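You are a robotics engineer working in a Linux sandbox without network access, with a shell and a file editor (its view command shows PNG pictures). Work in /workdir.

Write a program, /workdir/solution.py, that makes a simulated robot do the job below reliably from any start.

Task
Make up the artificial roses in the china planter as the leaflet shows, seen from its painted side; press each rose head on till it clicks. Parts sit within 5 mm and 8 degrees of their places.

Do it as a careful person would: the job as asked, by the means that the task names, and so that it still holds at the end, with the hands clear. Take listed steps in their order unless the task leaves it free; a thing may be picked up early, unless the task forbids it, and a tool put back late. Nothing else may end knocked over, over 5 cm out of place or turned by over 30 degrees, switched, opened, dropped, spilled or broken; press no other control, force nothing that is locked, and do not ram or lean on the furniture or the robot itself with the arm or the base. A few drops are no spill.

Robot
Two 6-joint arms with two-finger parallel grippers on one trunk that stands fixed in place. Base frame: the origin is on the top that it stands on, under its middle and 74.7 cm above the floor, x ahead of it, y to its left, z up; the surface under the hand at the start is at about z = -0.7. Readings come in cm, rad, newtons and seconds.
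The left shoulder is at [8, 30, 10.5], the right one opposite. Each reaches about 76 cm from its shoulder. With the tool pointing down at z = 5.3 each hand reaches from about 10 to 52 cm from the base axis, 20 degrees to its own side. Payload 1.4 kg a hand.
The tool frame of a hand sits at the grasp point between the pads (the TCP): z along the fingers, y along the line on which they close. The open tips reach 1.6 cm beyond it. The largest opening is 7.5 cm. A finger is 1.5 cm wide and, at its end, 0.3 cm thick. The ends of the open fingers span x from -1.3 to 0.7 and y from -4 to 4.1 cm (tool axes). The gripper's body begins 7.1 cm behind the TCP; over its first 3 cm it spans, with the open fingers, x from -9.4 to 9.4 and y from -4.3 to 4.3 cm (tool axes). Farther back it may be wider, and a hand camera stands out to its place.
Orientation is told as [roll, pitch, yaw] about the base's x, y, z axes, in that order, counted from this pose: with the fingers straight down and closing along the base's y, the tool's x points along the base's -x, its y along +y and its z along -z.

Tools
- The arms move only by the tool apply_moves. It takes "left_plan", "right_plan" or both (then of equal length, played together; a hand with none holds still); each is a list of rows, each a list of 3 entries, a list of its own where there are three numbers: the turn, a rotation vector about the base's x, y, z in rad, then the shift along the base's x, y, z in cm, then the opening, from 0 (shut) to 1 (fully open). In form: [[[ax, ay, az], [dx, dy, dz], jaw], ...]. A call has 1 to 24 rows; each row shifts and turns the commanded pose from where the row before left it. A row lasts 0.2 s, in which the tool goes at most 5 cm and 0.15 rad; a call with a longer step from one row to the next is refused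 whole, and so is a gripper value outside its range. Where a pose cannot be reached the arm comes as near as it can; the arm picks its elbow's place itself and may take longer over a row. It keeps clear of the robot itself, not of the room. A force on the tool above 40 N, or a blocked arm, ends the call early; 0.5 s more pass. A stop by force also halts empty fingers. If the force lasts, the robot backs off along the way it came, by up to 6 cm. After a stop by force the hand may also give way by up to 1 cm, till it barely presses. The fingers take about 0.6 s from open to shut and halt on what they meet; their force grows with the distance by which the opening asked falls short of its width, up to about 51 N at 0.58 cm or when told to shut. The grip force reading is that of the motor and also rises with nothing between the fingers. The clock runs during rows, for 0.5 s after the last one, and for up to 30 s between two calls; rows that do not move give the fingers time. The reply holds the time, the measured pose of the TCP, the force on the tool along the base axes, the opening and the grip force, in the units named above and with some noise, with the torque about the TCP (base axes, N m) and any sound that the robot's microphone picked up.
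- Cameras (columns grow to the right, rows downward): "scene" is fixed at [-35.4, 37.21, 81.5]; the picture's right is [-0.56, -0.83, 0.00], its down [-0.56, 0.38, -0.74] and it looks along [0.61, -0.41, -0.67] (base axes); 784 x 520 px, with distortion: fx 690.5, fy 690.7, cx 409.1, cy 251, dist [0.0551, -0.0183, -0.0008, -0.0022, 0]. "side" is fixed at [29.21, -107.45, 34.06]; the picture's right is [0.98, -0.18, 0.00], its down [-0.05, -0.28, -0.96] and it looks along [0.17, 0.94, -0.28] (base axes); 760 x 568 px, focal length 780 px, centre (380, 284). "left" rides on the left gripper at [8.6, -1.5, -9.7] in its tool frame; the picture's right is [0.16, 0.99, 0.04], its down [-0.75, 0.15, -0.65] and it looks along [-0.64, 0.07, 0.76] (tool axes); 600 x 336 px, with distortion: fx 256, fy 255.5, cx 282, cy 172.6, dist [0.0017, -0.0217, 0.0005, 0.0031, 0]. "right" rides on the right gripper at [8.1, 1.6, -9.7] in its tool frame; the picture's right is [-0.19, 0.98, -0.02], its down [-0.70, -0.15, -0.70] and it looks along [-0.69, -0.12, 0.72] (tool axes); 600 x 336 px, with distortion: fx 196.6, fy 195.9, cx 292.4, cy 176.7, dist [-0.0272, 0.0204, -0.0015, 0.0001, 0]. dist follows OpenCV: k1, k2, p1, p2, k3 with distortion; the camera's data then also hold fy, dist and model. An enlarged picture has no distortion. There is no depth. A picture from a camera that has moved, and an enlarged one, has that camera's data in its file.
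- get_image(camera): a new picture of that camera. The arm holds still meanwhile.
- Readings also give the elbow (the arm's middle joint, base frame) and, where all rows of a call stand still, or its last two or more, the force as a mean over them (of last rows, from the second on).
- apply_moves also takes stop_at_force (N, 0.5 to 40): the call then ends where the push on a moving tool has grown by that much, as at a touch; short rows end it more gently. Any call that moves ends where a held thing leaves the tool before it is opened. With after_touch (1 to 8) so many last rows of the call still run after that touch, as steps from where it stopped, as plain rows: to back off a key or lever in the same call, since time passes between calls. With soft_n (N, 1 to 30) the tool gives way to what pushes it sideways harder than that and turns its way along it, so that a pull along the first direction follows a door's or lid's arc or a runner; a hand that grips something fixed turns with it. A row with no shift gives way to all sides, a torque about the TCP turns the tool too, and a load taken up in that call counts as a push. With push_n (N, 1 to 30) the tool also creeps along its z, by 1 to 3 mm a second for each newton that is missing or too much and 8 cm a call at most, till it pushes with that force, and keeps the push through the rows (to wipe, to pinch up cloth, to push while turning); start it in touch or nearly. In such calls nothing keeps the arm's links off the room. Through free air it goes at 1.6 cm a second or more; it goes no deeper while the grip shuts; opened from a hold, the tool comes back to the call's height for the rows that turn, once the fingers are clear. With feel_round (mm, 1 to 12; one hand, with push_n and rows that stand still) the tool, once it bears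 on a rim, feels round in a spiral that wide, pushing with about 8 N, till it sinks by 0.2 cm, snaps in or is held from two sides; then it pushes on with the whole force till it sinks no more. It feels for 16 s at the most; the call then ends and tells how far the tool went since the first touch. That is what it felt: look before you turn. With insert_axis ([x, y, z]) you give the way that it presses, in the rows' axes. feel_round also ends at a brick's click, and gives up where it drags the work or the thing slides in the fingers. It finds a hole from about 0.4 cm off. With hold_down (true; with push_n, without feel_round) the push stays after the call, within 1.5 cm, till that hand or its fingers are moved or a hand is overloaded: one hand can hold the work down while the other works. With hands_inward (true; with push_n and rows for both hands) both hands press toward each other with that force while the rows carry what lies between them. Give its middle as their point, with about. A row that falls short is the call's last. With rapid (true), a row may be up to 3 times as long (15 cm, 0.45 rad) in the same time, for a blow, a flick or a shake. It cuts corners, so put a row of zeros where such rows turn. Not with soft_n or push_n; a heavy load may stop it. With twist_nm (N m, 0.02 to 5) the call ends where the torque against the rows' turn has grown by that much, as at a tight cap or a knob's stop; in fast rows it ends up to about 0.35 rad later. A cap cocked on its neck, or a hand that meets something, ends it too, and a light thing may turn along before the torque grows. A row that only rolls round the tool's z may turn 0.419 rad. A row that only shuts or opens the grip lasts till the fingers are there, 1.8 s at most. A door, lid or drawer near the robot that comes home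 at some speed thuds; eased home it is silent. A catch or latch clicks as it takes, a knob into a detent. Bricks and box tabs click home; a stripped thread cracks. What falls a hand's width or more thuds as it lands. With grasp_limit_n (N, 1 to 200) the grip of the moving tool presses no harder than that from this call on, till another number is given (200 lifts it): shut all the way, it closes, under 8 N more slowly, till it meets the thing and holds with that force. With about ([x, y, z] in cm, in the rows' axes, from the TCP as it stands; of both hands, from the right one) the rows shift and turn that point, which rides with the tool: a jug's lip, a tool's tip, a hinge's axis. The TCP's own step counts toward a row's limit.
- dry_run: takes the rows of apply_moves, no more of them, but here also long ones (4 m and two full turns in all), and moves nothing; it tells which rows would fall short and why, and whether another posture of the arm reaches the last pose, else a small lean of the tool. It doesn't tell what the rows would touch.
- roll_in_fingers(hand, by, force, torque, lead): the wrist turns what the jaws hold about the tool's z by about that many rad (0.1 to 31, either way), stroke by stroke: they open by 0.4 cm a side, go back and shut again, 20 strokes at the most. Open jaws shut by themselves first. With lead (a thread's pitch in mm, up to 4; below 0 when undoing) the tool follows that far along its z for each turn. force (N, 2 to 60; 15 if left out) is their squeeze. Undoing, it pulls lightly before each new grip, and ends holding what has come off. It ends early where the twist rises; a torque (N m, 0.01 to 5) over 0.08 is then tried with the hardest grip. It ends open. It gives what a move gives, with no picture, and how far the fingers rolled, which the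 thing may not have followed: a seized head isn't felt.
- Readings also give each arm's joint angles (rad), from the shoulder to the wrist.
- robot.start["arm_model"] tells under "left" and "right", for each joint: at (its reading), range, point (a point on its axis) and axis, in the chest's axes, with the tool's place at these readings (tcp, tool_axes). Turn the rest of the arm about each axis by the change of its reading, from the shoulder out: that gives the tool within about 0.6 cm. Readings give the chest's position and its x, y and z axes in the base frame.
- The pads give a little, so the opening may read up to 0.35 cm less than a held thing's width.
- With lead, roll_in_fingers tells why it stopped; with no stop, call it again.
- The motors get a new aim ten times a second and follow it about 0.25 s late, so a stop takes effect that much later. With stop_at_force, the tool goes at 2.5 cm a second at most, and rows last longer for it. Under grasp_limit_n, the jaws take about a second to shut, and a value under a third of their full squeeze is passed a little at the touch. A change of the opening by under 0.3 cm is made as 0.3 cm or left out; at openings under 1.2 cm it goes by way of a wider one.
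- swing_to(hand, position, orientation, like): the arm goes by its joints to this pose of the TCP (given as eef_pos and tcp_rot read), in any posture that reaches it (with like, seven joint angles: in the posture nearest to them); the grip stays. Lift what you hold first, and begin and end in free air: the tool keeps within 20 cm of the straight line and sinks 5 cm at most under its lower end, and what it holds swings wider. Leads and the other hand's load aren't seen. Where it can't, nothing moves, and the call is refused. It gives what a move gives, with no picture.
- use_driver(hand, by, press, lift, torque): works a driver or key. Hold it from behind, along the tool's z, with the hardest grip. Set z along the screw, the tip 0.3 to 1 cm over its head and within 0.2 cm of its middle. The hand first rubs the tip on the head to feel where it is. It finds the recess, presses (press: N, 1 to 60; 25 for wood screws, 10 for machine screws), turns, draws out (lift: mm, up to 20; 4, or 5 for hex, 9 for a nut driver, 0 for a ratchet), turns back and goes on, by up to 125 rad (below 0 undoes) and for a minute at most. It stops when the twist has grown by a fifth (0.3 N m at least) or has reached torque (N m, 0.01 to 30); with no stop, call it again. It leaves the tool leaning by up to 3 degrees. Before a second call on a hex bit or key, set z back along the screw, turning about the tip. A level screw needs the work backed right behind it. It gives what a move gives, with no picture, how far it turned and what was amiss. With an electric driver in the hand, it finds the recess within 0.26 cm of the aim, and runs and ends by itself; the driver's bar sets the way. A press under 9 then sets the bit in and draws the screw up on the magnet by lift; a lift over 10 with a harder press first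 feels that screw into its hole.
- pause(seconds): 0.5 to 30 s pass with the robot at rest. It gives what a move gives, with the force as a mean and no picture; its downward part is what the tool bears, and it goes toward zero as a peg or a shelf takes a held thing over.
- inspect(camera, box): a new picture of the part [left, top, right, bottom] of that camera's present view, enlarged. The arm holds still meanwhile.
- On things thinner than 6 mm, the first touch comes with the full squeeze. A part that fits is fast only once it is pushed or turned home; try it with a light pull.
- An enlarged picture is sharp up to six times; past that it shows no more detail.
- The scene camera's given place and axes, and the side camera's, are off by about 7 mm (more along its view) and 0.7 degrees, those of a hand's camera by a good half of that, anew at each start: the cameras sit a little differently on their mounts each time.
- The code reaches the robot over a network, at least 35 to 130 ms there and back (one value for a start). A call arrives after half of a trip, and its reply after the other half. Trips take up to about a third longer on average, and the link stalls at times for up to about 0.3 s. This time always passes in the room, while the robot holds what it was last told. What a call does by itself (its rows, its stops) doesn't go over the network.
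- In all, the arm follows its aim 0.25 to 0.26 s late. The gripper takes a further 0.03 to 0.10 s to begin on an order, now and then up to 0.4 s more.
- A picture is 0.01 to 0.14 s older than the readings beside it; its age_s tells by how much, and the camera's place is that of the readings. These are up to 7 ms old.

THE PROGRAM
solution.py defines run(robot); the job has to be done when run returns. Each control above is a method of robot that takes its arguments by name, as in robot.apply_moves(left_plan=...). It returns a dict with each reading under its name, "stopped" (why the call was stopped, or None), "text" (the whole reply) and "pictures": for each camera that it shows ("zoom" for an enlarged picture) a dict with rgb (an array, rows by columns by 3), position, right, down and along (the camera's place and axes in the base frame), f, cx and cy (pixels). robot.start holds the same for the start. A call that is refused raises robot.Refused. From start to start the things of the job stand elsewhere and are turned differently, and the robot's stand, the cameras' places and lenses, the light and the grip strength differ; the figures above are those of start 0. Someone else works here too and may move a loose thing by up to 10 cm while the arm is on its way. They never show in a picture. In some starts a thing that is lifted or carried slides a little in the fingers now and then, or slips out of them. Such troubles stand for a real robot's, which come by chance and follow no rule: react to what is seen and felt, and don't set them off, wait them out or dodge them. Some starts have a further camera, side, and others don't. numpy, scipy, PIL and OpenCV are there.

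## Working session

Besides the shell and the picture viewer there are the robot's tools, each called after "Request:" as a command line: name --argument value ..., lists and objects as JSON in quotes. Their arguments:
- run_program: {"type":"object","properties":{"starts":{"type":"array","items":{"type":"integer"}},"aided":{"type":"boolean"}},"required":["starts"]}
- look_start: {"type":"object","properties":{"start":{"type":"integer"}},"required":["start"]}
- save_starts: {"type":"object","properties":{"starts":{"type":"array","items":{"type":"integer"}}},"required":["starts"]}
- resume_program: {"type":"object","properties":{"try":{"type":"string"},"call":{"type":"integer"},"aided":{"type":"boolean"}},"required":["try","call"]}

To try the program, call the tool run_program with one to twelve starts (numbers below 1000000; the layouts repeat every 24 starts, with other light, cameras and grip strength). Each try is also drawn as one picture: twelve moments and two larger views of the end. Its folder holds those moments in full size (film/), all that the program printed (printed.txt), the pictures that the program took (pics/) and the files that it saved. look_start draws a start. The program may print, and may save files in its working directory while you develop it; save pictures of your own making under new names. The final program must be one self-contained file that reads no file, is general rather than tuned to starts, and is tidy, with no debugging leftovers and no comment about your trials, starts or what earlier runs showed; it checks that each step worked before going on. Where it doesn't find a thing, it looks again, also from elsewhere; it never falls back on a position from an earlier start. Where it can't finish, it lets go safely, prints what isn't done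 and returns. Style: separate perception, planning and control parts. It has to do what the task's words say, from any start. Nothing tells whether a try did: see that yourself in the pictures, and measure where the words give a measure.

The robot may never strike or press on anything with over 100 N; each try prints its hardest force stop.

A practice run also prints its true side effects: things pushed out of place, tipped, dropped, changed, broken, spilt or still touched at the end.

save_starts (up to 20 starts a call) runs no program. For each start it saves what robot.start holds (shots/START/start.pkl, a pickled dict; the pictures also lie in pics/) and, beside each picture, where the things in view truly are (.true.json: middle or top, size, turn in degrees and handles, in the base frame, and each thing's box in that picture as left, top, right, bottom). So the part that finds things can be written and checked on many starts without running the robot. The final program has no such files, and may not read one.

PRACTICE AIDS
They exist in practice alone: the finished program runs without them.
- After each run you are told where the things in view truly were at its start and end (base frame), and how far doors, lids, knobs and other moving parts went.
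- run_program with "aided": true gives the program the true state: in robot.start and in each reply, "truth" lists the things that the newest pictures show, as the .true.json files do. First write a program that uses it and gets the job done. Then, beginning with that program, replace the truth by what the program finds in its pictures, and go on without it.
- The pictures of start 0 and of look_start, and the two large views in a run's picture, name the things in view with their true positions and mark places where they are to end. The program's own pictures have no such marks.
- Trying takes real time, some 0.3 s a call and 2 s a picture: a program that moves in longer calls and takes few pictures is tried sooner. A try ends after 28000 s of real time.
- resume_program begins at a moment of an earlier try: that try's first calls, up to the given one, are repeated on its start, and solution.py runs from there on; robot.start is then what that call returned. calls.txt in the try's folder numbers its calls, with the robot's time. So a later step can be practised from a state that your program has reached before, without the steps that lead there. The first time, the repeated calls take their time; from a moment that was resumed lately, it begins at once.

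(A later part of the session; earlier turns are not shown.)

```bash
cd /workdir && cat src/45_grasp.py
```

```text
# ---- Grasps, and the routes by which the parts go into their places ----

class Handling:
    """How a kind of part is handled.

    The fingers open by play beyond its width, and hold it when they close to between least and most. The hand
    comes in from hover cm behind, and lifts the part by lift. The part looks the same after any of its spins.
    """

    def __init__(self, width, least, most, play, force, hover, lift, spins):
        self.width, self.least, self.most, self.play = width, least, most, play
        self.force, self.hover, self.lift = force, hover, lift
        self.spins = pose(rot_z(np.linspace(0, 2 * math.pi, spins, endpoint=False)))


HANDLING = {"block": Handling(5.1, 4.0, 5.8, play=2.0, force=40, hover=4.5, lift=4.0, spins=2),
            "stem": Handling(0.66, 0.12, 1.35, play=1.9, force=20, hover=6.0, lift=4.5, spins=24),
            "leaf": Handling(1.27, 0.4, 1.95, play=1.3, force=4, hover=4.0, lift=4.0, spins=2),
            "rose": Handling(4.7, 0.6, 5.4, play=1.6, force=20, hover=4.5, lift=4.0, spins=24)}
HARDEST_PRESS = 32.0
APPROACH = 2.5          # height over its base at which a part is first looked at
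CRAMPED = -15.0         # merit of a grasp that is only a last resort
RELEASE = 0.65          # share of their play that the fingers open to let go


def opening_for(part, share=1.0):
    handling = HANDLING[part.kind]
    return min(handling.width * part.scale + share * handling.play, FULL_OPENING)


def grasp_styles(part):
    """Ways to hold a part: the tool's poses in its frame, their merits, and which are fit to assemble it with."""
    if part.kind == "block":
        styles = grid(np.arange(-0.45, 0.56, 0.1), [0], [0], np.linspace(-4, 4, 5), [BLOCK[2] - 0.35], [0])
        tilt, turn, lean, x, z, depth = styles.T
        merit = -np.abs(tilt - 0.15) - 0.25 * np.abs(x)
    elif part.kind == "leaf":
        tilts = np.arange(-0.3, 0.71, 0.1)
        styles = np.vstack([grid(tilts, np.linspace(-0.6, 0.6, 7), [0], [0], [1.25], [0.9]),
                            grid(tilts[5:], [-1.45, -1.15, -0.85, 0.85, 1.15, 1.45], [0], [0], [1.7], [0.9]),
                            grid(tilts[2::2], [-0.5, 0, 0.5], [-0.55, -0.3, 0.3, 0.55], [0], [1.15], [0.9])])
        tilt, turn, lean, x, z, depth = styles.T
        merit = -np.abs(tilt - 0.45) - np.minimum(3 * turn ** 4, 1.2) - 3 * np.abs(lean)
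    elif part.kind == "rose":
        styles = grid(np.r_[np.arange(-0.45, 0.85, 0.075), 1.0, 1.2, 1.4, 1.6, 1.8], [0], [0], [0], [2.15], [0.5])
        tilt, turn, lean, x, z, depth = styles.T
        merit = -3 * np.abs(tilt - 0.6)
    else:
        height = STEM_HEIGHT[part.name]
        levels = np.arange(8.0, min(height - 1.1, 14.5), 1.2)
        styles = np.vstack([grid(np.arange(0.1, 1.15, 0.13), [0], [0], [0], levels, [0.4]),
                            grid([1.1, 1.25, 1.4], [0], [0], [0], levels, [1.3])])
        styles = styles[(height - styles[:, 4]) * part.scale * np.cos(styles[:, 0]) < 6.0]
        tilt, turn, lean, x, z, depth = styles.T
        merit = -0.15 * np.clip(z * part.scale + 14 * tilt - 18, 0, 4) - 0.4 * np.abs(tilt - 0.45) - (depth > 1)
    return styled_tools(part, styles), merit, (lean == 0) & (np.abs(turn) < 0.7) & ((tilt < 0.9) | (part.kind == "stem"))


def passing_styles(part):
    """The tool's poses for a hand that holds a part out by its foot, and for the hand that takes it over."""
    if part.kind == "stem":
        styles = (grid(np.outer([1, -1], np.arange(1.1, 2.2, 0.2)).ravel(), [0], [0], [0], [1.5, 3.0], [1.3]),
                  grid([0.3, 0.5, 0.7], [0], [0], [0], [STEM_HEIGHT[part.name] / 2 + 3.5], [0.4]))
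    elif part.kind == "leaf":
        styles = (grid(np.arange(-0.3, 0.7, 0.15), [0], [math.pi], [0], [-0.15], [0.9]),
                  grid([0.1, 0.25], [0], [0], [0], [1.8], [0.9]))
    else:
        styles = (grid(np.arange(-0.3, 0.7, 0.15), [0], [math.pi], [0], [0.3], [0.9]),
                  grid([0.3, 0.45, 0.6], [0], [0], [0], [2.15], [0.5]))
    return [styled_tools(part, each) for each in styles]


def styled_tools(part, styles):
    """Tool poses from rows of tilt, turn, lean, the pinched point's x and z, and its depth beyond the TCP."""
    tilt, turn, lean, x, z, depth = styles.T
    R = rot_x(lean) @ tool_rotation(turn, tilt)
    return pose(R, part.scale * np.c_[x, 0 * x, z] - depth[:, None] * R[:, :, 2])


def backed(tool, distance):
    return tool @ pose(position=(0, 0, -distance))


def block_routes(planter):
    """The block dips one corner into the planter, feels for both walls, and then levels out and sinks."""
    steps = np.array([[0.1, 0.3, 1.2, 0.6, 3.0], [0.1, 0.3, 1.2, 0.6, -0.7], [0.1, 0.3, -0.5, -0.3, -0.7],
                      [0.1, 0.0, -0.8, -0.35, -1.1], [0.0, 0.0, -0.9, 0.0, -1.6], [0.0, 0.0, -0.3, 0.0, -2.7],
                      [0.0, 0.0, 0.0, 0.0, -3.6]])
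    pitch, roll, short_x, short_y, height = steps.T
    routes = []
    for end, side in grid([1, -1], [1, -1]):
        corner = planter.scale * BLOCK / 2 * [end, side, 0] + 0.7 * UP
        R = rot_y(end * pitch) @ rot_x(-side * roll)
        places = corner + np.c_[-end * short_x, -side * short_y, height + planter.scale * PLANTER[2]]
        routes += [planter.pose @ pose(R, places - R @ corner) @ spin for spin in HANDLING["block"].spins]
    return np.array(routes)


class Step:
    """One part going into or onto its base, at a place along the planter."""

    DEPTHS = {"block": PLANTER[2] - PLANTER_FLOOR, "stem": BLOCK[2], "leaf": COLLAR_DEPTH + 0.15,
              "rose": SOCKET_DEPTH}

    def __init__(self, part, base, planter, along=0.0):
        self.part, self.base, self.planter, self.along = part, base, planter, along
        self.clicked = self.done = False

    @property
    def depth(self):
        return self.DEPTHS[self.part.kind] * self.part.scale

    @property
    def mouth(self):
        """Where the part's foot meets the base."""
        if self.part.kind != "stem":
            return self.base.top
        holes = self.base.at(grid(HOLES, [0], [BLOCK[2]]))
        return holes[length(holes - self.planter.at((self.along, 0, 0))).argmin()]

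    @property
    def upright(self):
        return rot_z(bearing(self.planter.pose[:3, 0]) + math.pi / 2 * (self.part.kind == "leaf"))

    @property
    def seat(self):
        return pose(rot_between(UP, self.base.axis) @ self.upright, self.mouth - self.depth * self.base.axis)

    @property
    def sunk(self):
        """How far the part's foot is below the mouth."""
        return (self.mouth - self.part.foot) @ self.base.axis

    @property
    def offset(self):
        """How far the part's foot is beside the line along which it goes in."""
        return length(self.mouth - self.sunk * self.base.axis - self.part.foot)

    @property
    def twist(self):
        if self.part.kind not in ("block", "leaf"):
            return 0.0
        return wrap(bearing(self.upright.T @ self.part.pose[:3, 0]), math.pi)

    @property
    def engaged(self):
        return self.offset < 0.9 and -0.2 < self.sunk < self.depth + 1 and self.part.axis[2] > 0.9

    @property
    def seated(self):
        return (self.engaged and self.sunk > self.depth - 0.45 and abs(self.twist) < 0.085
                and (self.clicked or self.part.kind != "rose"))

    def lined_up(self, depth):
        """The pose nearest to the part's own in which it is in line with its base, its foot at that depth."""
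        R = rot_z(-self.twist) @ self.part.pose[:3, :3]
        return pose(rot_between(R[:, 2], self.base.axis) @ R, self.mouth - depth * self.base.axis)

    def routes(self):
        """Each way to the seat, as a run of the part's poses."""
        if self.part.kind == "block":
            return block_routes(self.base)
        heights = np.outer([self.depth + APPROACH, self.depth, 0], self.base.axis)
        return shifted((self.seat @ HANDLING[self.part.kind].spins)[:, None], heights)

    def preview(self):
        """A stand-in for the part where it will be in the end."""
        height = PLANTER_FLOOR
        if self.base.kind == "stem":
            height += STEM_HEIGHT[self.base.name] - self.DEPTHS[self.part.kind]
        return Part(self.part.name, pose(self.upright, self.planter.at((self.along, 0, height))), self.part.scale)


def plan_steps(parts, colours):
    """The leaflet's steps. The planter's x axis runs from left to right as seen from its painted side."""
    planter, block, *loose = parts

    def take(name):
        return loose.pop([part.name for part in loose].index(name))

    stems = [take(name) for name in STEM_ROW]
    return ([Step(block, planter, planter)]
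            + [Step(stems[k], block, planter, HOLES[k]) for k in (2, 1, 3, 0, 4)]
            + [Step(take("leaf"), stems[k], planter, HOLES[k]) for k in (1, 3, 2)]
            + [Step(take(colours[k] + " rose"), stems[k], planter, HOLES[k]) for k in (0, 4, 1, 3, 2)])


def comfort(space, tools):
    """How well an arm gets through runs of tool poses: below CRAMPED barely, minus infinity not at all."""
    q, room = space.chain.solve(tools)
    room = room.min(-1)
    merit, kept = np.full(room.shape, -np.inf), room > 0.0
    if kept.any():
        gap, under, _ = space.gaps(q[kept].reshape(-1, 6))
        gap, room = np.minimum(gap, 5 * (under + 0.35)).reshape(kept.sum(), -1).min(1), room[kept]
        strain = 0.05 / (room + 0.002) + 0.6 / np.maximum(gap + 0.2, 0.1) + 0.15 * (q[kept][:, -1, 4:] ** 2).sum(1)
        strain += 3 * np.maximum(np.abs(q[kept][..., 4]).max(1) - 0.9, 0)
        merit[kept] = np.where(gap > -0.15, CRAMPED * ((gap < 0.1) | (room < 0.035)) - strain, -np.inf)
    return merit


def pick_comfort(space, part, tools):
    """A rose may roll, and is best taken with the fingers closing on a level line."""
    handling = HANDLING[part.kind]
    run = [backed(tools, share * handling.hover) for share in (1, 0.5)] + [shifted(tools, handling.lift * UP), tools]
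    return comfort(space, np.stack(run, -3)) - 4 * np.abs(tools[..., 2, 1]) * (part.kind == "rose")


def place_comfort(space, part, tools):
    """tools holds the tool's poses along routes. A rose's route has to leave the wrist room to press."""
    away = [backed(tools[..., -1:, :, :], share * HANDLING[part.kind].hover) for share in (0.4, 0.8)]
    merit = comfort(space, np.concatenate([*away, tools], -3))
    if part.kind == "rose":
        q = space.chain.solve(tools[..., -1, :, :])[0]
        links = space.chain.links(q)
        lever = np.cross(links[3][..., :3, 1], links[-1][..., :3, 3] - links[3][..., :3, 3])[..., 2]
        pressed = q[..., 3] - lever * HARDEST_PRESS / 100 / JOINT_STIFFNESS[3]
        merit -= 8 * np.maximum(pressed - space.chain.high[3], 0)
    return merit


class Grasp:
    """An arm and the tool's pose in the part's frame.

    With a spot, the part is only to be moved there; a taker is the grasp that takes it over at that spot.
    """

    def __init__(self, merit=-np.inf, arm=None, tool=None, spot=None, taker=None):
        self.merit, self.arm, self.tool, self.spot, self.taker = merit, arm, tool, spot, taker


class GraspPlanner:
    """Chooses the arm and grasp for a step, and a place to set the part down on the way if that is needed.

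    coming are parts that will stand in the planter by the time that the step is taken.
    """

    def __init__(self, station, step, coming=()):
        self.station, self.step, self.part, self.coming = station, step, step.part, coming
        self.spins, without = HANDLING[step.part.kind].spins, [step.part, step.base] if step.engaged else [step.part]
        self.grips, self.merit, self.proper = grasp_styles(step.part)
        self.now, self.then = ({arm: station.space(arm, opening_for(step.part), without, True, extra)
                                for arm in station.arms} for extra in ((), coming))

    def placing(self, arm, grips):
        """The merit of each grip for putting the part in its place."""
        step, routes = self.step, self.step.routes()
        if self.coming:
            routes = step.preview().pose @ inverse(step.seat) @ routes
        space = self.station.space(arm, opening_for(self.part, RELEASE), [self.part, step.base], True,
                                   [part for part in self.coming if length((part.foot - routes[0, -1, :3, 3])[:2]) > 1])
        return place_comfort(space, self.part, routes @ grips[:, None, None]).max(1)

    def onward(self):
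        """For each arm, the merit of each style of grasp for assembling the part."""
        merits = {arm: np.where(self.proper, self.merit, -np.inf) for arm in self.station.arms}
        for arm, merit in merits.items():
            merit[self.proper] += self.placing(arm, self.grips[self.proper])
        return merits

    def reach(self, arm, places, count):
        """For each place of the part, the best of the count best styles there: total merit and tool pose."""
        styles = np.argsort(-self.onward[arm])[:count]
        grasps = (self.spins @ self.grips[styles, None]).reshape(-1, 4, 4)
        totals = pick_comfort(self.then[arm], self.part, places[:, None] @ grasps)
        totals += np.repeat(self.onward[arm][styles], len(self.spins))
        return totals.max(1), grasps[totals.argmax(1)]

    def shut_in(self):
        """Whether no hand will get at the part by then."""
        tools = self.part.pose @ self.spins @ self.grips[:, None]
        return max(pick_comfort(space, self.part, tools).max() for space in self.then.values()) < -1.8

    def direct(self):
        """The best grasp for taking the part straight to its seat."""
        plans = [(*self.reach(arm, self.part.pose[None], 99), arm) for arm in self.station.arms]
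        merit, tool, arm = max(plans, key=lambda plan: plan[0][0])
        return Grasp(merit[0], arm, tool[0])

    def free_spots(self, rest, count):
        """Poses in which the part, turned by rest, could be left on the table, and a merit for those known to be bare."""
        station, part = self.station, self.part
        points = np.vstack([RANDOM.uniform([12, -45, 0], [55, 45, 0], (count, 3)), *station.bare_spots * 8])
        spots = pose(rot_z(RANDOM.uniform(-math.pi, math.pi, len(points))), points * [1, 1, 0] + station.floor * UP)
        lowest = np.r_[rest[:2, 2] * part.shape.bulk[0], (part.shape.corners @ rest[2]).min() - 0.5 * (part.kind == "stem")]
        spots, balls = spots @ pose(rest, -part.scale * lowest), part.balls()
        gap = (self.then[station.arms[0]].distance(apply(spots, balls[:, :3])) - balls[:, 3]).min(1)
        free = (gap > 2.0) & within(station.table, points, 8.0)
        return spots[free], 0.5 * (np.arange(len(points)) >= count)[free] - 0.5

    def parking(self, arm, tool):
        """The best spot for leaving the part with that grip on it: flat if the hand can, else at a slant."""
        flats = (np.array(FLAT_POSES[self.part.kind])[:, None] @ self.spins[:, :3, :3]).reshape(-1, 3, 3)
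        flat = flats[(flats @ tool[:3, 2])[:, 2].argmin()]
        best = -np.inf, None
        for slant in (0.0, 0.3, 0.6, 0.9):
            spots, merit = self.free_spots(rot_exp(slant * rot_log(rot_between(flat @ tool[:3, 2], -UP))) @ flat, 400)
            merit += pick_comfort(self.now[arm], self.part, spots @ tool) - 10 * slant
            if merit.max() >= best[0]:
                best = merit.max(), spots[merit.argmax()]
        return best[1]

    def detour(self):
        """The best grasp for moving the part to a spot from which it can be taken to its seat."""
        spots, worth = self.free_spots(FLAT_POSES[self.part.kind][0], 260)
        worth += np.max([self.reach(arm, spots, max(24 // len(self.spins), 2))[0] for arm in self.now], axis=0)
        order, best = np.argsort(-worth)[:60], Grasp()
        for arm, space in self.now.items():
            grasps = self.spins @ self.grips[:, None]
            picks = pick_comfort(space, self.part, self.part.pose @ grasps) + 0.5 * self.merit[:, None]
            for style in np.argsort(-picks.max(1))[:5]:
                downs = pick_comfort(space, self.part, spots[order, None] @ grasps[style]).max(1)
                totals = worth[order] + picks[style].max() + 0.5 * downs - 0.4
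                if totals.max() > best.merit:
                    best = Grasp(totals.max(), arm, grasps[style, picks[style].argmax()], spots[order[totals.argmax()]])
        return best

    def handover(self, giver):
        """The best grasp for holding the part out to the other hand, which can then turn it upright."""
        part, taker = self.part, self.station.other(giver)
        gives, takes = passing_styles(part)
        gives = (self.spins @ gives[:, None]).reshape(-1, 4, 4)
        picks = pick_comfort(self.now[giver], part, part.pose @ gives)
        give, spins = gives[picks.argmax()], self.spins[::max(len(self.spins) // 6, 1)]
        onward = np.repeat(np.maximum(self.placing(taker, takes), -5.0), len(spins))
        takes = (spins @ takes[:, None]).reshape(-1, 4, 4)
        spots = pose(Rotation.random(3000, RANDOM).as_matrix(), RANDOM.uniform([20, -15, 22], [45, 15, 36], (3000, 3)))
        offers = picks.max() + pick_comfort(self.now[giver], part, spots @ give)
        offers[self.now[giver].distance(spots[:, :3, 3]) < 2 * part.shape.bulk[0] + 7] -= 5
        order = np.argsort(-offers)[:400]
        totals = offers[order, None] + pick_comfort(self.now[taker], part, spots[order, None] @ takes) + onward
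        best = Grasp()
        for k in np.argsort(-totals.max(1))[:60]:
            spot, style = spots[order[k]], totals[k].argmax()
            giver.reserved = [giver.chain.solve(spot @ give)[0]]
            space = self.station.space(taker, opening_for(part), [part], True)
            merit = offers[order[k]] + onward[style] + pick_comfort(space, part, (spot @ takes[style])[None])[0]
            if merit > best.merit:
                best = Grasp(merit, giver, give, spot, Grasp(onward[style], taker, takes[style]))
        giver.reserved = []
        return best

    def rescue(self, arm):
        """The best grasp for just getting the part away from where it lies, even if that brushes other loose parts."""
        station, part = self.station, self.part
        loose = [other for other in station.parts[2:] if is_lying(other, station.floor)]
        grasps = (self.spins @ np.vstack([self.grips, passing_styles(part)[0]])[:, None]).reshape(-1, 4, 4)
        clear, brushing = (pick_comfort(space, part, part.pose @ grasps)
                           for space in (self.now[arm], station.space(arm, opening_for(part), [part, *loose], True)))
        picks = np.maximum(clear, brushing + CRAMPED)
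        return Grasp(CRAMPED + picks.max(), arm, grasps[picks.argmax()], self.parking(arm, grasps[picks.argmax()]))

    def choose(self):
        grasps, kind = [self.direct()], self.part.kind
        if not self.step.engaged:
            if grasps[0].merit < -2.3 and kind != "stem":
                grasps.append(self.detour())
            if all(grasp.merit < CRAMPED for grasp in grasps) and kind != "block":
                grasps += map(self.handover, self.station.arms)
                grasps += map(self.rescue, self.station.arms * is_lying(self.part, self.station.floor))
        return max(grasps, key=lambda grasp: grasp.merit)
```

```bash
cd /workdir && cat src/15_kit.py src/65_station.py
```

```text
# ---- The kit at its nominal size. A part's origin is the middle of its foot; x is its long way ----

PLANTER, PLANTER_WALL, PLANTER_FLOOR = np.array([26.5, 6.5, 5.7]), 0.55, 1.0
BLOCK, HOLE_RADIUS, HOLES = np.array([25.1, 5.1, 6.1]), 0.435, 4.95 * np.arange(-2, 3)
STEM_HEIGHT = {"short stem": 11.65, "medium stem": 15.0, "long stem": 18.4}
STEM_ROW = ("short stem", "medium stem", "long stem", "medium stem", "short stem")
STEM_RADIUS, TIP_RADIUS, COLLAR_DEPTH = 0.33, 0.25, 5.3
HUB_RADIUS, HUB_HEIGHT, BORE_RADIUS = 0.635, 1.6, 0.305
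BLADE = np.array([[0.65, 0.05, 0.42], [1.3, 0.45, 0.7], [2.0, 0.91, 1.02], [2.7, 1.28, 1.3], [3.4, 1.4, 1.51],
                  [4.1, 1.18, 1.65], [4.8, 0.67, 1.73], [5.55, 0.05, 1.76]])
CALYX_RADIUS, CALYX_HEIGHT, SOCKET_DEPTH = 0.6, 1.1, 1.0
PETALS = ((1.3, 1.1), (2.35, 2.0), (2.0, 2.9), (1.15, 3.5))
ROSE_COLOURS = ("red", "pink", "yellow", "blue", "white")
BOARD_HEIGHT = 1.5          # the kit's flat boards may lie anywhere on the table
RACK, RACK_FLOOR, RACK_HOLES = np.array([21.5, 3.6, 3.8]), 0.6, 4.16 * np.arange(-2, 3)


def ring(radius, z, count, x=0.0):
    return radius * heading(np.linspace(0, 2 * math.pi, count + 1)) + [x, 0, z]


def revolved(*profile):
    return np.vstack([ring(radius, z, 10) for radius, z in profile])


def rectangle(size, z):
    return np.array([[1, 1, 0], [-1, 1, 0], [-1, -1, 0], [1, -1, 0], [1, 1, 0]]) * size / 2 + [0, 0, z]


def box_lines(size):
    foot, top = rectangle(size, 0), rectangle(size, size[2])
    return [foot, top, *np.stack([foot, top], 1)[:4]]


class Shape:
    """What a kind of part looks like, and the room that it takes.

    pieces are convex bodies (colour, corners), lines its sharp edges, rods (radius, from z, to z) its
    cylinders, whose outline depends on the view, and bulk (z, half sizes, radius) a rounded box round it.
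    Edges are looked for every spacing cm; ragged ones less often, and less strictly.
    """

    def __init__(self, pieces, lines, rods, bulk, spacing, ragged=()):
        self.pieces, self.bulk, self.spacing, self.wedges, self.clouds = pieces, bulk, spacing, [], {}
        self.corners = np.vstack([corners for _, corners in pieces])
        for colour, corners in pieces:
            hull = ConvexHull(corners)
            self.wedges.append(np.unique(hull.equations.round(5), axis=0) * [1, 1, 1, -1])
            faces = corners[hull.simplices]
            areas = np.cumsum(length(np.cross(faces[:, 1] - faces[:, 0], faces[:, 2] - faces[:, 0])))
            faces = faces[np.searchsorted(areas, np.linspace(0, areas[-1], int(np.clip(2 * areas[-1], 20, 90))))]
            cloud = np.einsum("ij,ijk->ik", RANDOM.dirichlet(np.ones(3), len(faces)), faces)
            self.clouds[colour] = np.vstack([self.clouds.get(colour, np.zeros((0, 3))), cloud])
        points, tangents = [], []
        for line, step in [(line, spacing) for line in lines] + [(line, 0.6) for line in ragged]:
            for a, b in zip(line, line[1:]):
                count = max(1, round(length(b - a) / step))
                points.extend(a + (b - a) * (np.arange(count)[:, None] + 0.5) / count)
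                tangents.extend([step * unit(b - a)] * count)
        self.points, self.tangents = np.array(points), np.array(tangents)
        self.rods = np.array([(radius, z) for radius, low, high in rods
                              for z in np.linspace(low, high, 4 + int((high - low) / spacing))]).reshape(-1, 2)

    def edges(self, eye):
        """Points on the edges that an eye may see, and from each the step along its edge to the next."""
        facing = unit(eye * [1, 1, 0]) * np.minimum(self.rods[:, :1] / max(length(eye[:2]), 1e-6), 1)
        beside = np.cross(UP, unit(eye * [1, 1, 0])) * np.sqrt(1 - length(facing) ** 2 + 1e-9)[:, None]
        flanks = [self.rods[:, :1] * (facing + side * beside) + self.rods[:, 1:] * UP for side in (1, -1)]
        upward = np.tile(self.spacing * UP, (2 * len(self.rods), 1))
        return np.vstack([self.points, *flanks]), np.vstack([self.tangents, upward])


def planter_shape():
    outer, inner = rectangle(PLANTER - 0.1, 0), rectangle(PLANTER - 2 * PLANTER_WALL, 0)
    walls = [np.vstack([outer[k:k + 2], inner[k:k + 2]]) for k in range(4)]
    pieces = [("china", np.vstack([base, base + UP * height]))
              for base, height in zip(walls + [outer], [PLANTER[2] - 0.1] * 4 + [PLANTER_FLOOR])]
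    return Shape(pieces, box_lines(PLANTER - [0.1, 0.1, 0.05]), [], (PLANTER[2] / 2, PLANTER / 2, 0.0), 0.9)


def block_shape():
    lines = box_lines(BLOCK) + [ring(HOLE_RADIUS, BLOCK[2], 16, x) for x in HOLES]
    return Shape([("green", np.vstack(lines[:2]))], lines, [], (BLOCK[2] / 2, BLOCK / 2, 0.0), 0.9)


def stem_shape(height):
    neck = height - (COLLAR_DEPTH if height > 13 else 2.5)
    pieces = [("green", revolved((STEM_RADIUS, 0.1), (STEM_RADIUS, neck - 0.4))),
              ("green", revolved((TIP_RADIUS, neck - 0.4), (TIP_RADIUS, height - 0.1)))]
    lines = [ring(0.21, 0, 10), ring(0.18, height, 10)]
    if height > 13:
        pieces.append(("green", revolved((STEM_RADIUS, neck - 0.55), (0.53, neck - 0.2), (0.53, neck))))
        lines.append(ring(0.53, neck, 12))
    rods = [(STEM_RADIUS, 0.3, neck - 0.7), (TIP_RADIUS, neck + 0.2, height - 0.2)]
    return Shape(pieces, lines, rods, (height / 2, (0, 0, height / 2 - 0.4), 0.4), 0.25)


def leaf_shape():
    blade = np.vstack([BLADE, BLADE[::-1] * [1, -1, 1]])
    blades = [blade, blade * [-1, -1, 1]]
    pieces = [("green", revolved((HUB_RADIUS, 0), (HUB_RADIUS, HUB_HEIGHT)))]
    pieces += [("green", np.vstack([outline, outline - 0.06 * UP])) for outline in blades]
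    lines = [ring(HUB_RADIUS, 0, 30), ring(HUB_RADIUS, HUB_HEIGHT, 20), ring(BORE_RADIUS, HUB_HEIGHT, 14)]
    rods = [(HUB_RADIUS, 0.05, 0.25), (HUB_RADIUS, 0.3, 0.55), (HUB_RADIUS, 0.65, 1.5)]
    return Shape(pieces, lines, rods, (1.0, (4.5, 0.45, 0), 1.0), 0.2, blades)


def rose_shape(colour):
    pieces = [("green", revolved((CALYX_RADIUS, 0), (CALYX_RADIUS, CALYX_HEIGHT))), (colour, revolved(*PETALS))]
    return Shape(pieces, [ring(CALYX_RADIUS, 0, 20)], [(CALYX_RADIUS, 0.08, 0.8)], (1.75, (0.45, 0.45, 0), 1.75), 0.2)


SHAPES = {"planter": planter_shape(), "block": block_shape(), "leaf": leaf_shape(),
          **{name: stem_shape(height) for name, height in STEM_HEIGHT.items()},
          **{colour + " rose": rose_shape(colour) for colour in ROSE_COLOURS}}
REST_POSES = {"planter": [np.eye(3)], "block": [np.eye(3)], "stem": [np.eye(3), rot_y(1.55), rot_y(-1.55)],
              "leaf": rot_x(np.array([0, 1.08, -1.08, math.pi])),
              "rose": [np.eye(3), *rot_exp(np.kron([[0.8], [1.57]], heading(np.arange(6) * math.pi / 3))), rot_x(math.pi)]}
FLAT_POSES = {"block": [np.eye(3)], "stem": [rot_y(math.pi / 2)], "leaf": [np.eye(3), rot_x(math.pi)],
              "rose": [np.eye(3), rot_x(math.pi)]}


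class Part:
    """One thing of the kit, and where it is believed to be."""

    form = np.eye(3)            # how it is squashed, in its own frame

    def __init__(self, name, place, scale=1.0):
        self.name, self.kind, self.shape = name, name.split()[-1], SHAPES[name]
        self.pose, self.scale = place, scale

    def at(self, points):
        return apply(self.pose, self.scale * np.asarray(points, float) @ self.form)

    def local(self, points):
        return apply(inverse(self.pose), points) @ np.linalg.inv(self.scale * self.form)

    @property
    def axis(self):
        return self.pose[:3, 2]

    @property
    def foot(self):
        return self.pose[:3, 3]

    @property
    def middle(self):
        return self.at(UP * self.shape.bulk[0])

    @property
    def top(self):
        return self.at(UP * 2 * self.shape.bulk[0])

    def extent(self):
        """A few points that span the part."""
        z, half, radius = self.shape.bulk
        return self.at(np.unique(grid(*[(-1, 1)] * 3) * (np.array(half) + 0.4 * radius * (radius > 1)), axis=0) + UP * z)

    def solid(self):
        _, half, radius = self.shape.bulk
        return pose(self.pose[:3, :3], self.middle), self.scale * np.array(half), self.scale * radius

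    def balls(self):
        """Balls that cover the part, in its own frame."""
        z, half, radius = self.shape.bulk
        inset = min(min(half), 1.0)
        centres = grid(*[np.linspace(inset - h, h - inset, 1 + int(1.5 * (h - inset) + 0.4)) for h in half])
        return self.scale * np.c_[centres + UP * z, np.full(len(centres), radius + inset)]

    def wedges(self):
        turn = np.linalg.inv(self.form) @ self.pose[:3, :3].T
        normals = [planes[:, :3] @ turn for planes in self.shape.wedges]
        return [np.c_[n, self.scale * planes[:, 3] + n @ self.foot] for n, planes in zip(normals, self.shape.wedges)]


TALLEST_THING = 20.5


class Station:
    """Both arms and what is known of the table: moves safely, and takes pictures."""

    def __init__(self, robot):
        self.link = Link(robot)
        self.arms = self.link.arms = [Arm(self.link, hand) for hand in SIDE]
        self.fixtures = {"leaflet": (pose(position=(80, 0, 0)), (30, 60, 29), 0.0)}
        self.floor, self.parts, self.bare_spots = TALLEST_THING, [], []
        cells = grid(np.arange(-4.0, 80, 5), np.arange(-72.0, 74, 5), [2.0])
        self.table = cells[np.min([length((cells - arm.chain.foot)[:, :2]) for arm in self.arms], axis=0) < 72]

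    def other(self, arm):
        return self.arms[self.arms[0] is arm]

    @property
    def free_arms(self):
        return [arm for arm in self.arms if not arm.held]

    def space(self, arm, opening=None, without=(), alone=False, extra=()):
        """The room that an arm has: now, or with the other arm parked, or with parts taken away or added."""
        solids = [part.solid() for part in (*self.parts, *extra) if part not in (*without, arm.held)]
        other, load = self.other(arm), None
        if arm.held:
            balls = arm.held.balls()
            load = np.c_[apply(arm.grip, balls[:, :3]), balls[:, 3]]
        others = [other.balls(q)[:-FINGER_COUNT] for q in other.reserved] + [other.balls(other.parked if alone else None)]
        return Space(arm, [*self.fixtures.values(), *solids], self.floor, np.vstack(others),
                     max(arm.width, arm.jaw * FULL_OPENING) if opening is None else opening, load)

    def screens(self):
        """The fingers and fixtures, as wedges that block the sight."""
        return ([wedge for arm in self.arms for wedge in finger_wedges(arm.pose, arm.width)]
                + [solid_wedge(solid) for name, solid in self.fixtures.items() if name != "wall"])

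    def wedges(self, without=()):
        return [wedge for part in self.parts if part not in without for wedge in part.wedges()]

    def view(self, arm, points=None, margin=0.0):
        balls = np.vstack([STAND_BALLS] + [each.balls()[:-FINGER_COUNT] for each in self.arms])
        return View(arm.photograph(points, margin), arm.pose @ arm.mount, arm.hand, balls, self.screens())

    def move(self, arm, q):
        if travel(q, arm.joints) > 1.5:
            path = plan_path(self.space(arm), arm.joints, q)
            if path is None:
                raise Trouble(f"no free way for the {arm.hand} arm")
            arm.follow(path, 0.7 if arm.held else 1.0)

    def visit(self, arm, postures):
        """Goes to each of the postures that it can get to."""
        for q in postures:
            try:
                self.move(arm, q)
            except Dropped:
                raise
            except Trouble as trouble:
                note("skipped", trouble)
                continue
            yield q

    def park(self, arm):
        self.move(arm, arm.parked)

    def rise(self):
        """Lifts both hands straight up over everything, leaning them no more than the reach demands."""
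        for arm in self.arms:
            start, path = arm.pose, []
            axis = np.cross(unit(start[:3, 3] - arm.chain.foot), UP)
            leans = rot_exp(np.linspace(0, 1, 21)[:, None] * unit(axis)) @ start[:3, :3]
            for height in np.linspace(start[2, 3] + 1, TALLEST_THING + 5, 8):
                q, room = arm.chain.solve(pose(leans, np.r_[start[:2, 3], height]))
                path.append(q[np.argmax(np.minimum(room, 0.05))])
            arm.follow(path, 0.7, smooth=True)
            arm.jaw = 0.0

    def overview(self, cells, count):
        """Pictures of some cells of the table from high up, in tiles."""
        arms = self.free_arms
        for arm in arms:
            self.park(arm)
            arm.jaw = 0.0
        spaces, views = [self.space(arm, 0.0) for arm in arms], []
        for space in spaces:
            space.floor = TALLEST_THING
        wedges = [solid_wedge(self.fixtures["leaflet"]), *(solid_wedge(part.solid()) for part in self.parts[:2])]
        for arm, postures in zip(arms, plan_survey(spaces, arms, cells, wedges, count)):
            for _ in self.visit(arm, postures):
                lens = View(arm.lens, arm.pose @ arm.mount, None, arm.balls())
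                shown = cells[lens.shows(cells, 0, wedges)]
                tiles = (lens.project(shown) > lens.size / 2) @ [1, 2]
                views += [self.view(arm, shown[tiles == tile], 3.0) for tile in range(4) if (tiles == tile).sum() > 3]
            self.park(arm)
        return views

    def look_at(self, points, margin, elevation, beside=(), without=()):
        """Takes the free arm that is better placed for it to where it sees the points. Gives its view, or None."""
        sight = points, self.screens(), self.wedges(without), beside, elevation
        plans = [(*plan_watch(self.space(arm, 0.0), arm, *sight), arm) for arm in self.free_arms]
        for _, q, arm in sorted(plans, key=lambda plan: -plan[0]):
            if q is not None:
                if self.space(arm).clearance(arm.joints)[0] > 1.0:
                    arm.jaw = 0.0
                for _ in self.visit(arm, [q]):
                    return self.view(arm, points, margin)
        return None


class LeafletReader:
    """Finds the leaflet, and calibrates both arms on views of it."""

    def __init__(self, station):
        self.station, self.size = station, 1.0
        self.sightings, self.postures, self.whites = [], [], {hand: [] for hand in SIDE}
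        self.sheet = self.find()
        station.fixtures.update(leaflet=leaflet_solid(self.sheet, 1.0, 5.0), wall=wall_solid(self.sheet, []))
        self.model = sheet_layout(4)
        self.reference = self.face()
        self.model = flatten(blur(self.reference, 1.3), np.linalg.inv(sheet_raster(SHEET_DETAIL)), 4)

    def find(self):
        """The sheet's rough pose."""
        planes = [sheet_pose(np.array([x, y, 13.0]), facing)
                  for x, y, facing in grid(np.arange(54, 92, 3.5), [-18, 0, 18], np.arange(-0.8, 0.81, 0.16))]
        for out, turn in ((16, 0.3), (20, 0.0), (24, 0.6)):
            found = []
            for arm in self.station.arms:
                side = SIDE[arm.hand]
                self.station.move(arm, arm.chain.solve(pose(tool_rotation(-side * turn, 0.8), (40, side * out, 28)))[0])
                view = self.station.view(arm)
                score, homography = search_sheet(view, planes, 14.0)
                if score > 0.25:
                    sheet = sheet_from_homography(view, homography)
                    view = self.station.view(arm, apply(sheet, SHEET_POINTS), 5.0)
                    found.append((*align_sheet(view, sheet_to_picture(view, sheet), sheet_layout(4)), view))
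            score, homography, view = max(found, key=lambda item: item[0], default=(0, None, None))
            if score > 0.55:
                return sheet_from_homography(view, homography)
        raise Trouble("the leaflet was not found")

    def face(self):
        """A flattened grey picture of the whole sheet, taken from in front of it."""
        for border in (2.5, 1.5, 0.5, 0.0, -1.0):
            corners = apply(self.sheet, grid(*np.linspace(-border, SHEET + border, 3).T, [0]))
            view = self.station.look_at(corners, 2.0, (0.3, 0.8), [corners[1]])
            score, homography = self.match(view) if view else (0.0, None)
            note("face", border, score)
            if score > 0.6:
                self.sheet = sheet_from_homography(view, homography)
                return flatten(view.rgb, sheet_to_picture(view, self.sheet), SHEET_DETAIL).mean(2)
        raise Trouble("the leaflet could not be seen as a whole")

    @property
    def scaled(self):
        return self.sheet @ np.diag([self.size, self.size, 1, 1])

    @property
    def floor(self):
        """The table's height, as the leaflet's stand tells it."""
        return apply(self.scaled, (SHEET[0] / 2, SHEET[1], 0))[2] - 0.7

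    def match(self, view):
        _, homography = search_sheet(view, [self.scaled @ pose(position=UP * depth) for depth in (-6, -3, 0, 3, 6)], 8.0)
        return (0.0, None) if homography is None else align_sheet(view, homography, self.model)

    def sight(self, arm):
        view = self.station.view(arm, apply(self.scaled, SHEET_POINTS), 3.0)
        _, homography = self.match(view)
        pairs = None if homography is None else match_sheet(view, homography, self.reference)
        if pairs is not None:
            self.sightings.append((view, *pairs))
            self.postures.append((arm.hand, arm.read + sag(arm.read), arm.play))
            self.whites[arm.hand].append(paper_white(flatten(view.rgb, cv2.findHomography(*pairs)[0], 4)))

    def calibrate(self, count):
        """Takes about count more views with each hand, and fits the arms to all views so far."""
        station = self.station
        for arm in station.arms:
            wanted = len(self.whites[arm.hand]) + count
            for _ in range(3):
                missing = wanted - len(self.whites[arm.hand])
                if missing >= 2:
                    for _ in station.visit(arm, plan_calibration(station.space(arm), arm, self.sheet, missing)):
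                        self.sight(arm)
            station.park(arm)
        if min(map(len, self.whites.values())) < 4:
            raise Trouble("the leaflet could not be seen well enough")
        mounts = {arm.hand: arm.given_mount for arm in station.arms}
        fitted, self.sheet, self.size = calibrate(self.postures, true_sheet_poses(self.sightings), mounts, self.sheet)
        for arm in station.arms:
            arm.adopt(fitted[arm.hand])
        station.fixtures.update(leaflet=leaflet_solid(self.sheet, self.size, 0.8),
                                wall=wall_solid(self.sheet, station.parts))

    def colours(self):
        """The roses' colours from left to right, once two close looks at the leaflet agree on them."""
        eyes, readings = [], []
        for _ in range(6):
            view = self.station.look_at(apply(self.scaled, SHEET_ROSES), 4.0, (0.3, 1.0), eyes[-1:])
            if view:
                flat = flatten(blur(view.rgb, 1.0), sheet_to_picture(view, self.scaled), SHEET_DETAIL)
                colours = read_colours(flat, np.median(self.whites[view.hand], axis=0))
                if colours and colours in readings:
                    return colours
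                eyes.append(view.eye), readings.append(colours)
        raise Trouble("the colours on the leaflet could not be read")
```

```bash
cd /workdir && cat src/32_fit.py | sed -n 1,260p
```

```text
# ---- Fitting the parts' shapes to pictures ----

def doubt(shift, height=None, tilt=0.0, turn=0.0, scale=0.0):
    """How far a part may be from where it is believed to be: turns about x, y, z, shifts, and scale."""
    return np.array([tilt, tilt, turn, shift, shift, shift if height is None else height, scale]) + 1e-4


def displace(part, change, pivot):
    part.pose = turned(part.pose, rot_exp(change[:3]), pivot)
    part.pose = shifted(part.pose, change[3:6] + change[6] * (part.foot - pivot))
    part.scale *= 1 + change[6]


def near_sight(wedges, eye, part, margin):
    """Those wedges that may stand between the eye and a part."""
    line = np.linspace(part.middle, eye, 30)
    reach = length(part.extent() - part.middle).max() + margin + 1.5
    return [planes for planes in wedges if (line @ planes[:, :3].T - planes[:, 3]).max(1).min() < reach]


class Patch:
    """The piece of one view that shows one part, with its edges and colours worked out."""

    def __init__(self, view, part, palette, wedges):
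        self.view, self.part, self.wedges = view, part, wedges
        self.detail = view.pixels_per_cm(part.middle)
        level = blur(np.log(view.rgb.astype(np.float32) + 14), 1.1)
        self.slope = [cv2.Sobel(level, cv2.CV_32F, *order, scale=0.125) for order in ((1, 0), (0, 1))]
        xx, yy, xy = ((self.slope[i] * self.slope[j]).sum(2) for i, j in ((0, 0), (1, 1), (0, 1)))
        strongest = cv2.dilate(xx + yy, np.ones((5, 5), np.uint8)) + 0.022 ** 2
        masks = [palette.mask(view, colour) for colour in part.shape.clouds]
        self.maps = np.dstack([(xx - yy) / strongest, 2 * xy / strongest, masks[0], masks[-1]])

    def edges(self):
        """The part's edge points that this view should show, their normals in the picture, and their spacing."""
        part, view = self.part, self.view
        points, tangents = part.shape.edges(part.local(view.eye))
        points, ahead = part.at(points), part.at(points + 0.01 * tangents)
        shown = view.shows(points, 3, self.wedges + part.wedges())
        along = unit(view.project(ahead[shown]) - view.project(points[shown]))
        return points[shown], along[:, ::-1] * [1, -1], length(tangents[shown])

    def outline(self, corners, width):
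        """Pairs of points just inside and just outside the outline of one of the part's pieces."""
        view, corners = self.view, self.part.at(corners)
        loop = corners[cv2.convexHull(np.float32(view.project(corners)), returnPoints=False)[:, 0]]
        loop = np.vstack([loop, loop[0]])
        steps = np.diff(loop, axis=0)
        along = np.r_[0, np.cumsum(length(steps))]
        marks = np.linspace(0, along[-1], 2 + int(along[-1] / max(1.5 * self.part.shape.spacing, 0.06 * min(along[-1], 15))))[:-1]
        side = np.clip(np.searchsorted(along, marks, "right") - 1, 0, len(steps) - 1)
        points = loop[side] + unit(steps)[side] * (marks - along[side])[:, None]
        out = width * unit(np.cross(steps[side], points - view.eye))
        free = np.isinf(first_hit(view.eye, unit(points + out - view.eye), None, self.part.wedges()))
        free &= view.shows(points, 0, self.wedges) & view.shows(points + out, 0, self.wedges)
        return (points - 0.6 * out)[free], (points + 0.6 * out)[free]

    def clouds(self):
        clouds = [self.part.at(cloud) for cloud in self.part.shape.clouds.values()]
        return [cloud[self.view.shows(cloud, 0, self.wedges + self.part.wedges())] for cloud in clouds]

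    def probes(self, width):
        """Points and their weights on the maps; a part that is where it is thought to be scores high."""
        points, normals, _ = self.edges()
        twice, gain = 2 * bearing(normals), math.hypot(1, width * self.detail) / (len(points) + 12)
        probes = [np.c_[points, gain * np.cos(twice), gain * np.sin(twice), np.zeros((len(points), 2))]]
        colours, regions = list(self.part.shape.clouds), [(cloud, k, 0.3) for k, cloud in enumerate(self.clouds())]
        for colour, corners in self.part.shape.pieces:
            inside, outside = self.outline(corners, width + 0.12)
            regions += [(inside, colours.index(colour), 1.0), (outside, colours.index(colour), -1.0)]
        total = 10 + sum(len(points) * max(weight, 0) for points, _, weight in regions)
        for points, channel, weight in regions:
            probes.append(np.c_[points, np.tile(np.eye(4)[2 + channel] * 2 * weight / total, (len(points), 1))])
        probes = np.float32(np.vstack(probes))
        return probes[:, :3], probes[:, 3:]

    def cover(self):
        """How much of the part should show here, and how much of that has its colour."""
        cloud = self.clouds()[-1]
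        if not len(cloud):
            return 0.0, 0.0
        cloud = cloud + 0.2 * (self.part.middle - cloud) * (self.part.kind == "rose")
        count = len(list(self.part.shape.clouds.values())[-1]) / 2
        return len(cloud) / count, sample(self.maps[..., 3], self.view.project(cloud)[None]).sum() / count

    def edge_strength(self, pixels, normals, offsets):
        """How sharply the colour changes across the model's edges, at some offsets from them."""
        places = pixels[:, None] + offsets[:, None] * normals[:, None]
        dx, dy = (sample(slope, places) for slope in self.slope)
        nx, ny = normals.T[:, :, None, None]
        return np.maximum(length(dx * nx + dy * ny) - 1.5 * length(dy * nx - dx * ny), 0)

    def match(self, shift, window):
        """Finds the part's edges in the picture, all moved alike by up to window cm from shift pixels.

        Gives the model's points, their normals, where each was found, how well, and its likely error.
        """
        points, normals, spacing = self.edges()
        if len(points) < 5:
            return np.zeros((0, 3)), np.zeros((0, 2)), np.zeros((0, 2)), np.zeros(0), np.zeros(0)
        pixels = self.view.project(points) + shift
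        slack, window = np.maximum((0.03 + 0.08 * spacing) * self.detail, 1.2), window * self.detail
        half = int(1.5 * window + 3 * slack.max()) + 2
        offsets = np.arange(-half, half + 1)
        strength = self.edge_strength(pixels, normals, offsets)
        peaks = (strength >= ndimage.maximum_filter1d(strength, 3)) * strength ** 2 / (strength ** 2 + 0.018 ** 2)
        smooth = ndimage.gaussian_filter1d(peaks, 0.7 * slack.min())
        moves = grid(*[np.linspace(-window, window, 2 * int(window) + 3)] * 2)
        rows = np.arange(len(points))
        votes = smooth[rows, np.rint(moves @ normals.T).astype(int) + half].sum(1)
        expected = normals @ moves[np.argmax(votes * np.exp(-0.25 * (length(moves) / window) ** 2))]
        worth = peaks * np.exp(-0.5 * ((offsets - expected[:, None]) / (1.5 * slack[:, None])) ** 2)
        best = (worth * strength ** 0.3)[:, 1:-1].argmax(1) + 1
        found = offsets[best] + peak_offset(*(strength[rows, best + step] for step in (-1, 0, 1)))
        noise = 0.02 + 0.06 * spacing + 0.4 / self.detail
        return points, normals, pixels + found[:, None] * normals, worth[rows, best], noise


def patches(part, views, palette, wedges, margin, detail):
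    cuts = [view.cut(part.extent(), margin + 2.2, detail) for view in views]
    return [cut and Patch(cut, part, palette, near_sight(wedges, cut.eye, part, margin)) for cut in cuts]


def search_pose(part, seen, spread, pivot=None):
    """Moves a part, within spread, to where the patches bear it out best. Gives the score."""
    pivot = part.middle if pivot is None else pivot
    size = length(part.extent() - pivot).max()
    reach = max(spread[3:6].max(), 0.7 * size * spread[:3].max())
    total, root, score = np.zeros(7), np.diag(spread), 0.0
    for stage, width in enumerate([w for w in (0.7, 0.35, 0.2) if w < 0.6 * reach] + [0.12, 0.1]):
        tests = [(patch.view, blur(patch.maps, width * patch.detail), *patch.probes(width)) for patch in seen]
        mean = np.zeros(7)
        for count in (300 if stage else 1200, 250, 200):
            tries = mean + RANDOM.normal(size=(count, 7)) @ root.T
            turns = rot_exp(tries[:, :3]) * (1 + tries[:, 6, None, None])
            scores = -0.012 * (((total + tries) / spread) ** 2).sum(1)
            for view, maps, points, weights in tests:
                if len(points):
                    moved = apply(pose(turns, pivot + tries[:, 3:6]), points - pivot)
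                    scores += sample(maps, view.project(moved)).reshape(count, -1) @ weights.ravel() / len(tests)
            best = tries[np.argsort(-scores)[:20]]
            mean, score = np.average(best, 0, np.linspace(1, 0, 20) ** 2), scores.max()
            root = np.linalg.cholesky(1.3 * np.cov(best.T) + np.diag(0.04 * spread) ** 2)
        displace(part, mean, pivot)
        total, pivot = total + mean, pivot + mean[3:6]
    return score


def search_drift(seen, drift):
    """The shift across the line of sight, of about drift cm at most, that best lays parts on one view's patches."""
    moves = grid(*[np.linspace(-2.5 * drift, 2.5 * drift, 3 + 2 * int(30 * drift))] * 2)
    scores = -0.03 * (length(moves) / drift) ** 2
    for patch in filter(None, seen):
        points, weights = patch.probes(0.1)
        if len(points):
            pixels = patch.view.project(points + (moves @ patch.view.camera[:3, :2].T)[:, None])
            scores += sample(blur(patch.maps, 0.08 * patch.detail), pixels).reshape(len(moves), -1) @ weights.ravel()
    return moves[scores.argmax()]


def fit_edges(parts, seen, spreads, drifts=0.15, pivot=None):
    """Fits parts to their edges. seen holds each part's patches; each view may be off as a whole by its drift.

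    Gives the share of each part's edges found in each view, and the covariance of all parts' changes.
    """
    count = len(seen[0])
    drifts = np.full(count, drifts)
    pivots = [part.middle if pivot is None else pivot for part in parts]
    prior = np.r_[np.concatenate(spreads), np.repeat(drifts, 2)] ** -2.0
    first = 7 * len(parts)
    total = np.concatenate([np.zeros(first), *map(search_drift, zip(*seen), drifts)])
    for window in (0.3, 0.15, 0.07, 0.03):
        rows, misses, weights, noise, owners = [], [], [], [], []
        for (i, j), patch in np.ndenumerate(np.array(seen, object)):
            if patch is None:
                continue
            view, drift = patch.view, slice(first + 2 * j, first + 2 * j + 2)
            detail = view.pixels_per_cm(pivots[0])
            points, normals, found, worth, errors = patch.match(total[drift] * detail, window)
            local = apply(inverse(view.camera), points)
            pull = np.c_[normals, -(normals * local[:, :2]).sum(1) / local[:, 2]] * view.f / local[:, 2:]
            pull, lever = pull @ view.camera[:3, :3].T / detail, points - pivots[i]
            rows.append(np.zeros((len(points), len(prior))))
            rows[-1][:, 7 * i:7 * i + 7] = np.c_[np.cross(lever, pull), pull, (lever * pull).sum(1)]
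            rows[-1][:, drift] = normals
            misses.append((((found - view.project(points)) / detail - total[drift]) * normals).sum(1))
            weights.append(worth)
            noise.extend(errors)
            owners += [i * count + j] * len(points)
        if not owners:
            return np.zeros((len(parts), count)), np.diag(1 / prior)
        rows, misses, weights, noise = np.vstack(rows), np.concatenate(misses), np.concatenate(weights), np.array(noise)
        step = np.zeros(len(prior))
        for tolerance in (8, 3, 1.5, 1, 1):
            trust = weights / (1 + ((misses - rows @ step) / (tolerance * noise)) ** 2) / (1.5 * noise) ** 2
            normal = rows.T * trust @ rows + np.diag(prior)
            step = np.linalg.solve(normal, rows.T * trust @ misses - prior * total)
        for i, part in enumerate(parts):
            displace(part, step[7 * i:7 * i + 7], pivots[i])
            pivots[i] = pivots[i] + step[7 * i + 3:7 * i + 6]
        total += step
    note_drift(seen, total[first:].reshape(-1, 2), pivots[0])
    agree = (weights > 0.25) & (np.abs(misses - rows @ step) < 1.5 * noise)
    found, sought = (np.bincount(owners, values, len(parts) * count) for values in (agree, None))
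    return (found / (sought + 3)).reshape(len(parts), count), np.linalg.inv(normal)


def place_part(part, views, palette, wedges, spread, guesses=None):
    """Fits a part to views, from the best of some guesses at its pose. Gives the share of it that is borne out."""
    coarse, fine = (8, 16) if part.kind in ("planter", "block") else (12, 35)
    seen = [patch for patch in patches(part, views, palette, wedges, 2 * spread[3], coarse) if patch]
    results, scale = [], part.scale
    for k, guess in enumerate([part.pose] if guesses is None else guesses):
        part.pose, part.scale = guess, scale
        score = search_pose(part, seen, np.maximum(spread, doubt(0, 0, 0.2, 0.2)) if k else spread)
        results.append((score - 0.05 * (k > 0), part.pose, part.scale))
    score, part.pose, part.scale = max(results, key=lambda result: result[0])
    seen = patches(part, views, palette, wedges, 0.3, fine)
    if part.kind == "rose" or not seen:
        note("  place", part.name, np.array([r[0] for r in results]), colour_share(seen), part.foot, part.axis)
        return max(colour_share(seen), score - 0.15)
    support = fit_edges([part], [seen], [np.minimum(spread, doubt(0.3, 0.3, 0.06, 0.06, 0.02))])[0][0]
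    note("  place", part.name, np.array([r[0] for r in results]), support, colour_share(seen), part.foot, part.axis)
    return min(colour_share(seen), max(support) - 0.08)


def colour_share(seen):
    """How much of a part has its colour, in the worst of the patches that should show it."""
    covers = [patch.cover() for patch in seen if patch]
    most = max([shown for shown, _ in covers], default=0.0)
    return min([found / shown for shown, found in covers if shown > max(0.4 * most, 0.05)], default=0.0)


def is_lying(part, floor):
    return bool(part.middle[2] < floor + 3.6)


def resting_poses(part, floor):
    """The part's pose, and then the other ways in which it might rest there."""
    poses = [part.pose]
    if not is_lying(part, floor):
        pitches = (-0.17, 0.17) if part.kind == "block" else ()
        return poses + [turned(part.pose, rot_exp(pitch * part.pose[:3, 1]), part.middle) for pitch in pitches]
    if part.kind == "stem":
        return [part.pose, part.pose, turned(part.pose, rot_z(math.pi), part.middle)]
    for rest in REST_POSES[part.kind]:
        R = rot_z(bearing(part.pose[:3, 0])) @ rest
        if angle_between(R[:, 2], part.axis) > 0.3:
            foot = part.middle - R[:, 2] * part.scale * part.shape.bulk[0]
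            poses.append(pose(R, np.r_[foot[:2], floor - part.scale * (part.shape.corners @ R[2]).min()]))
    return poses
```

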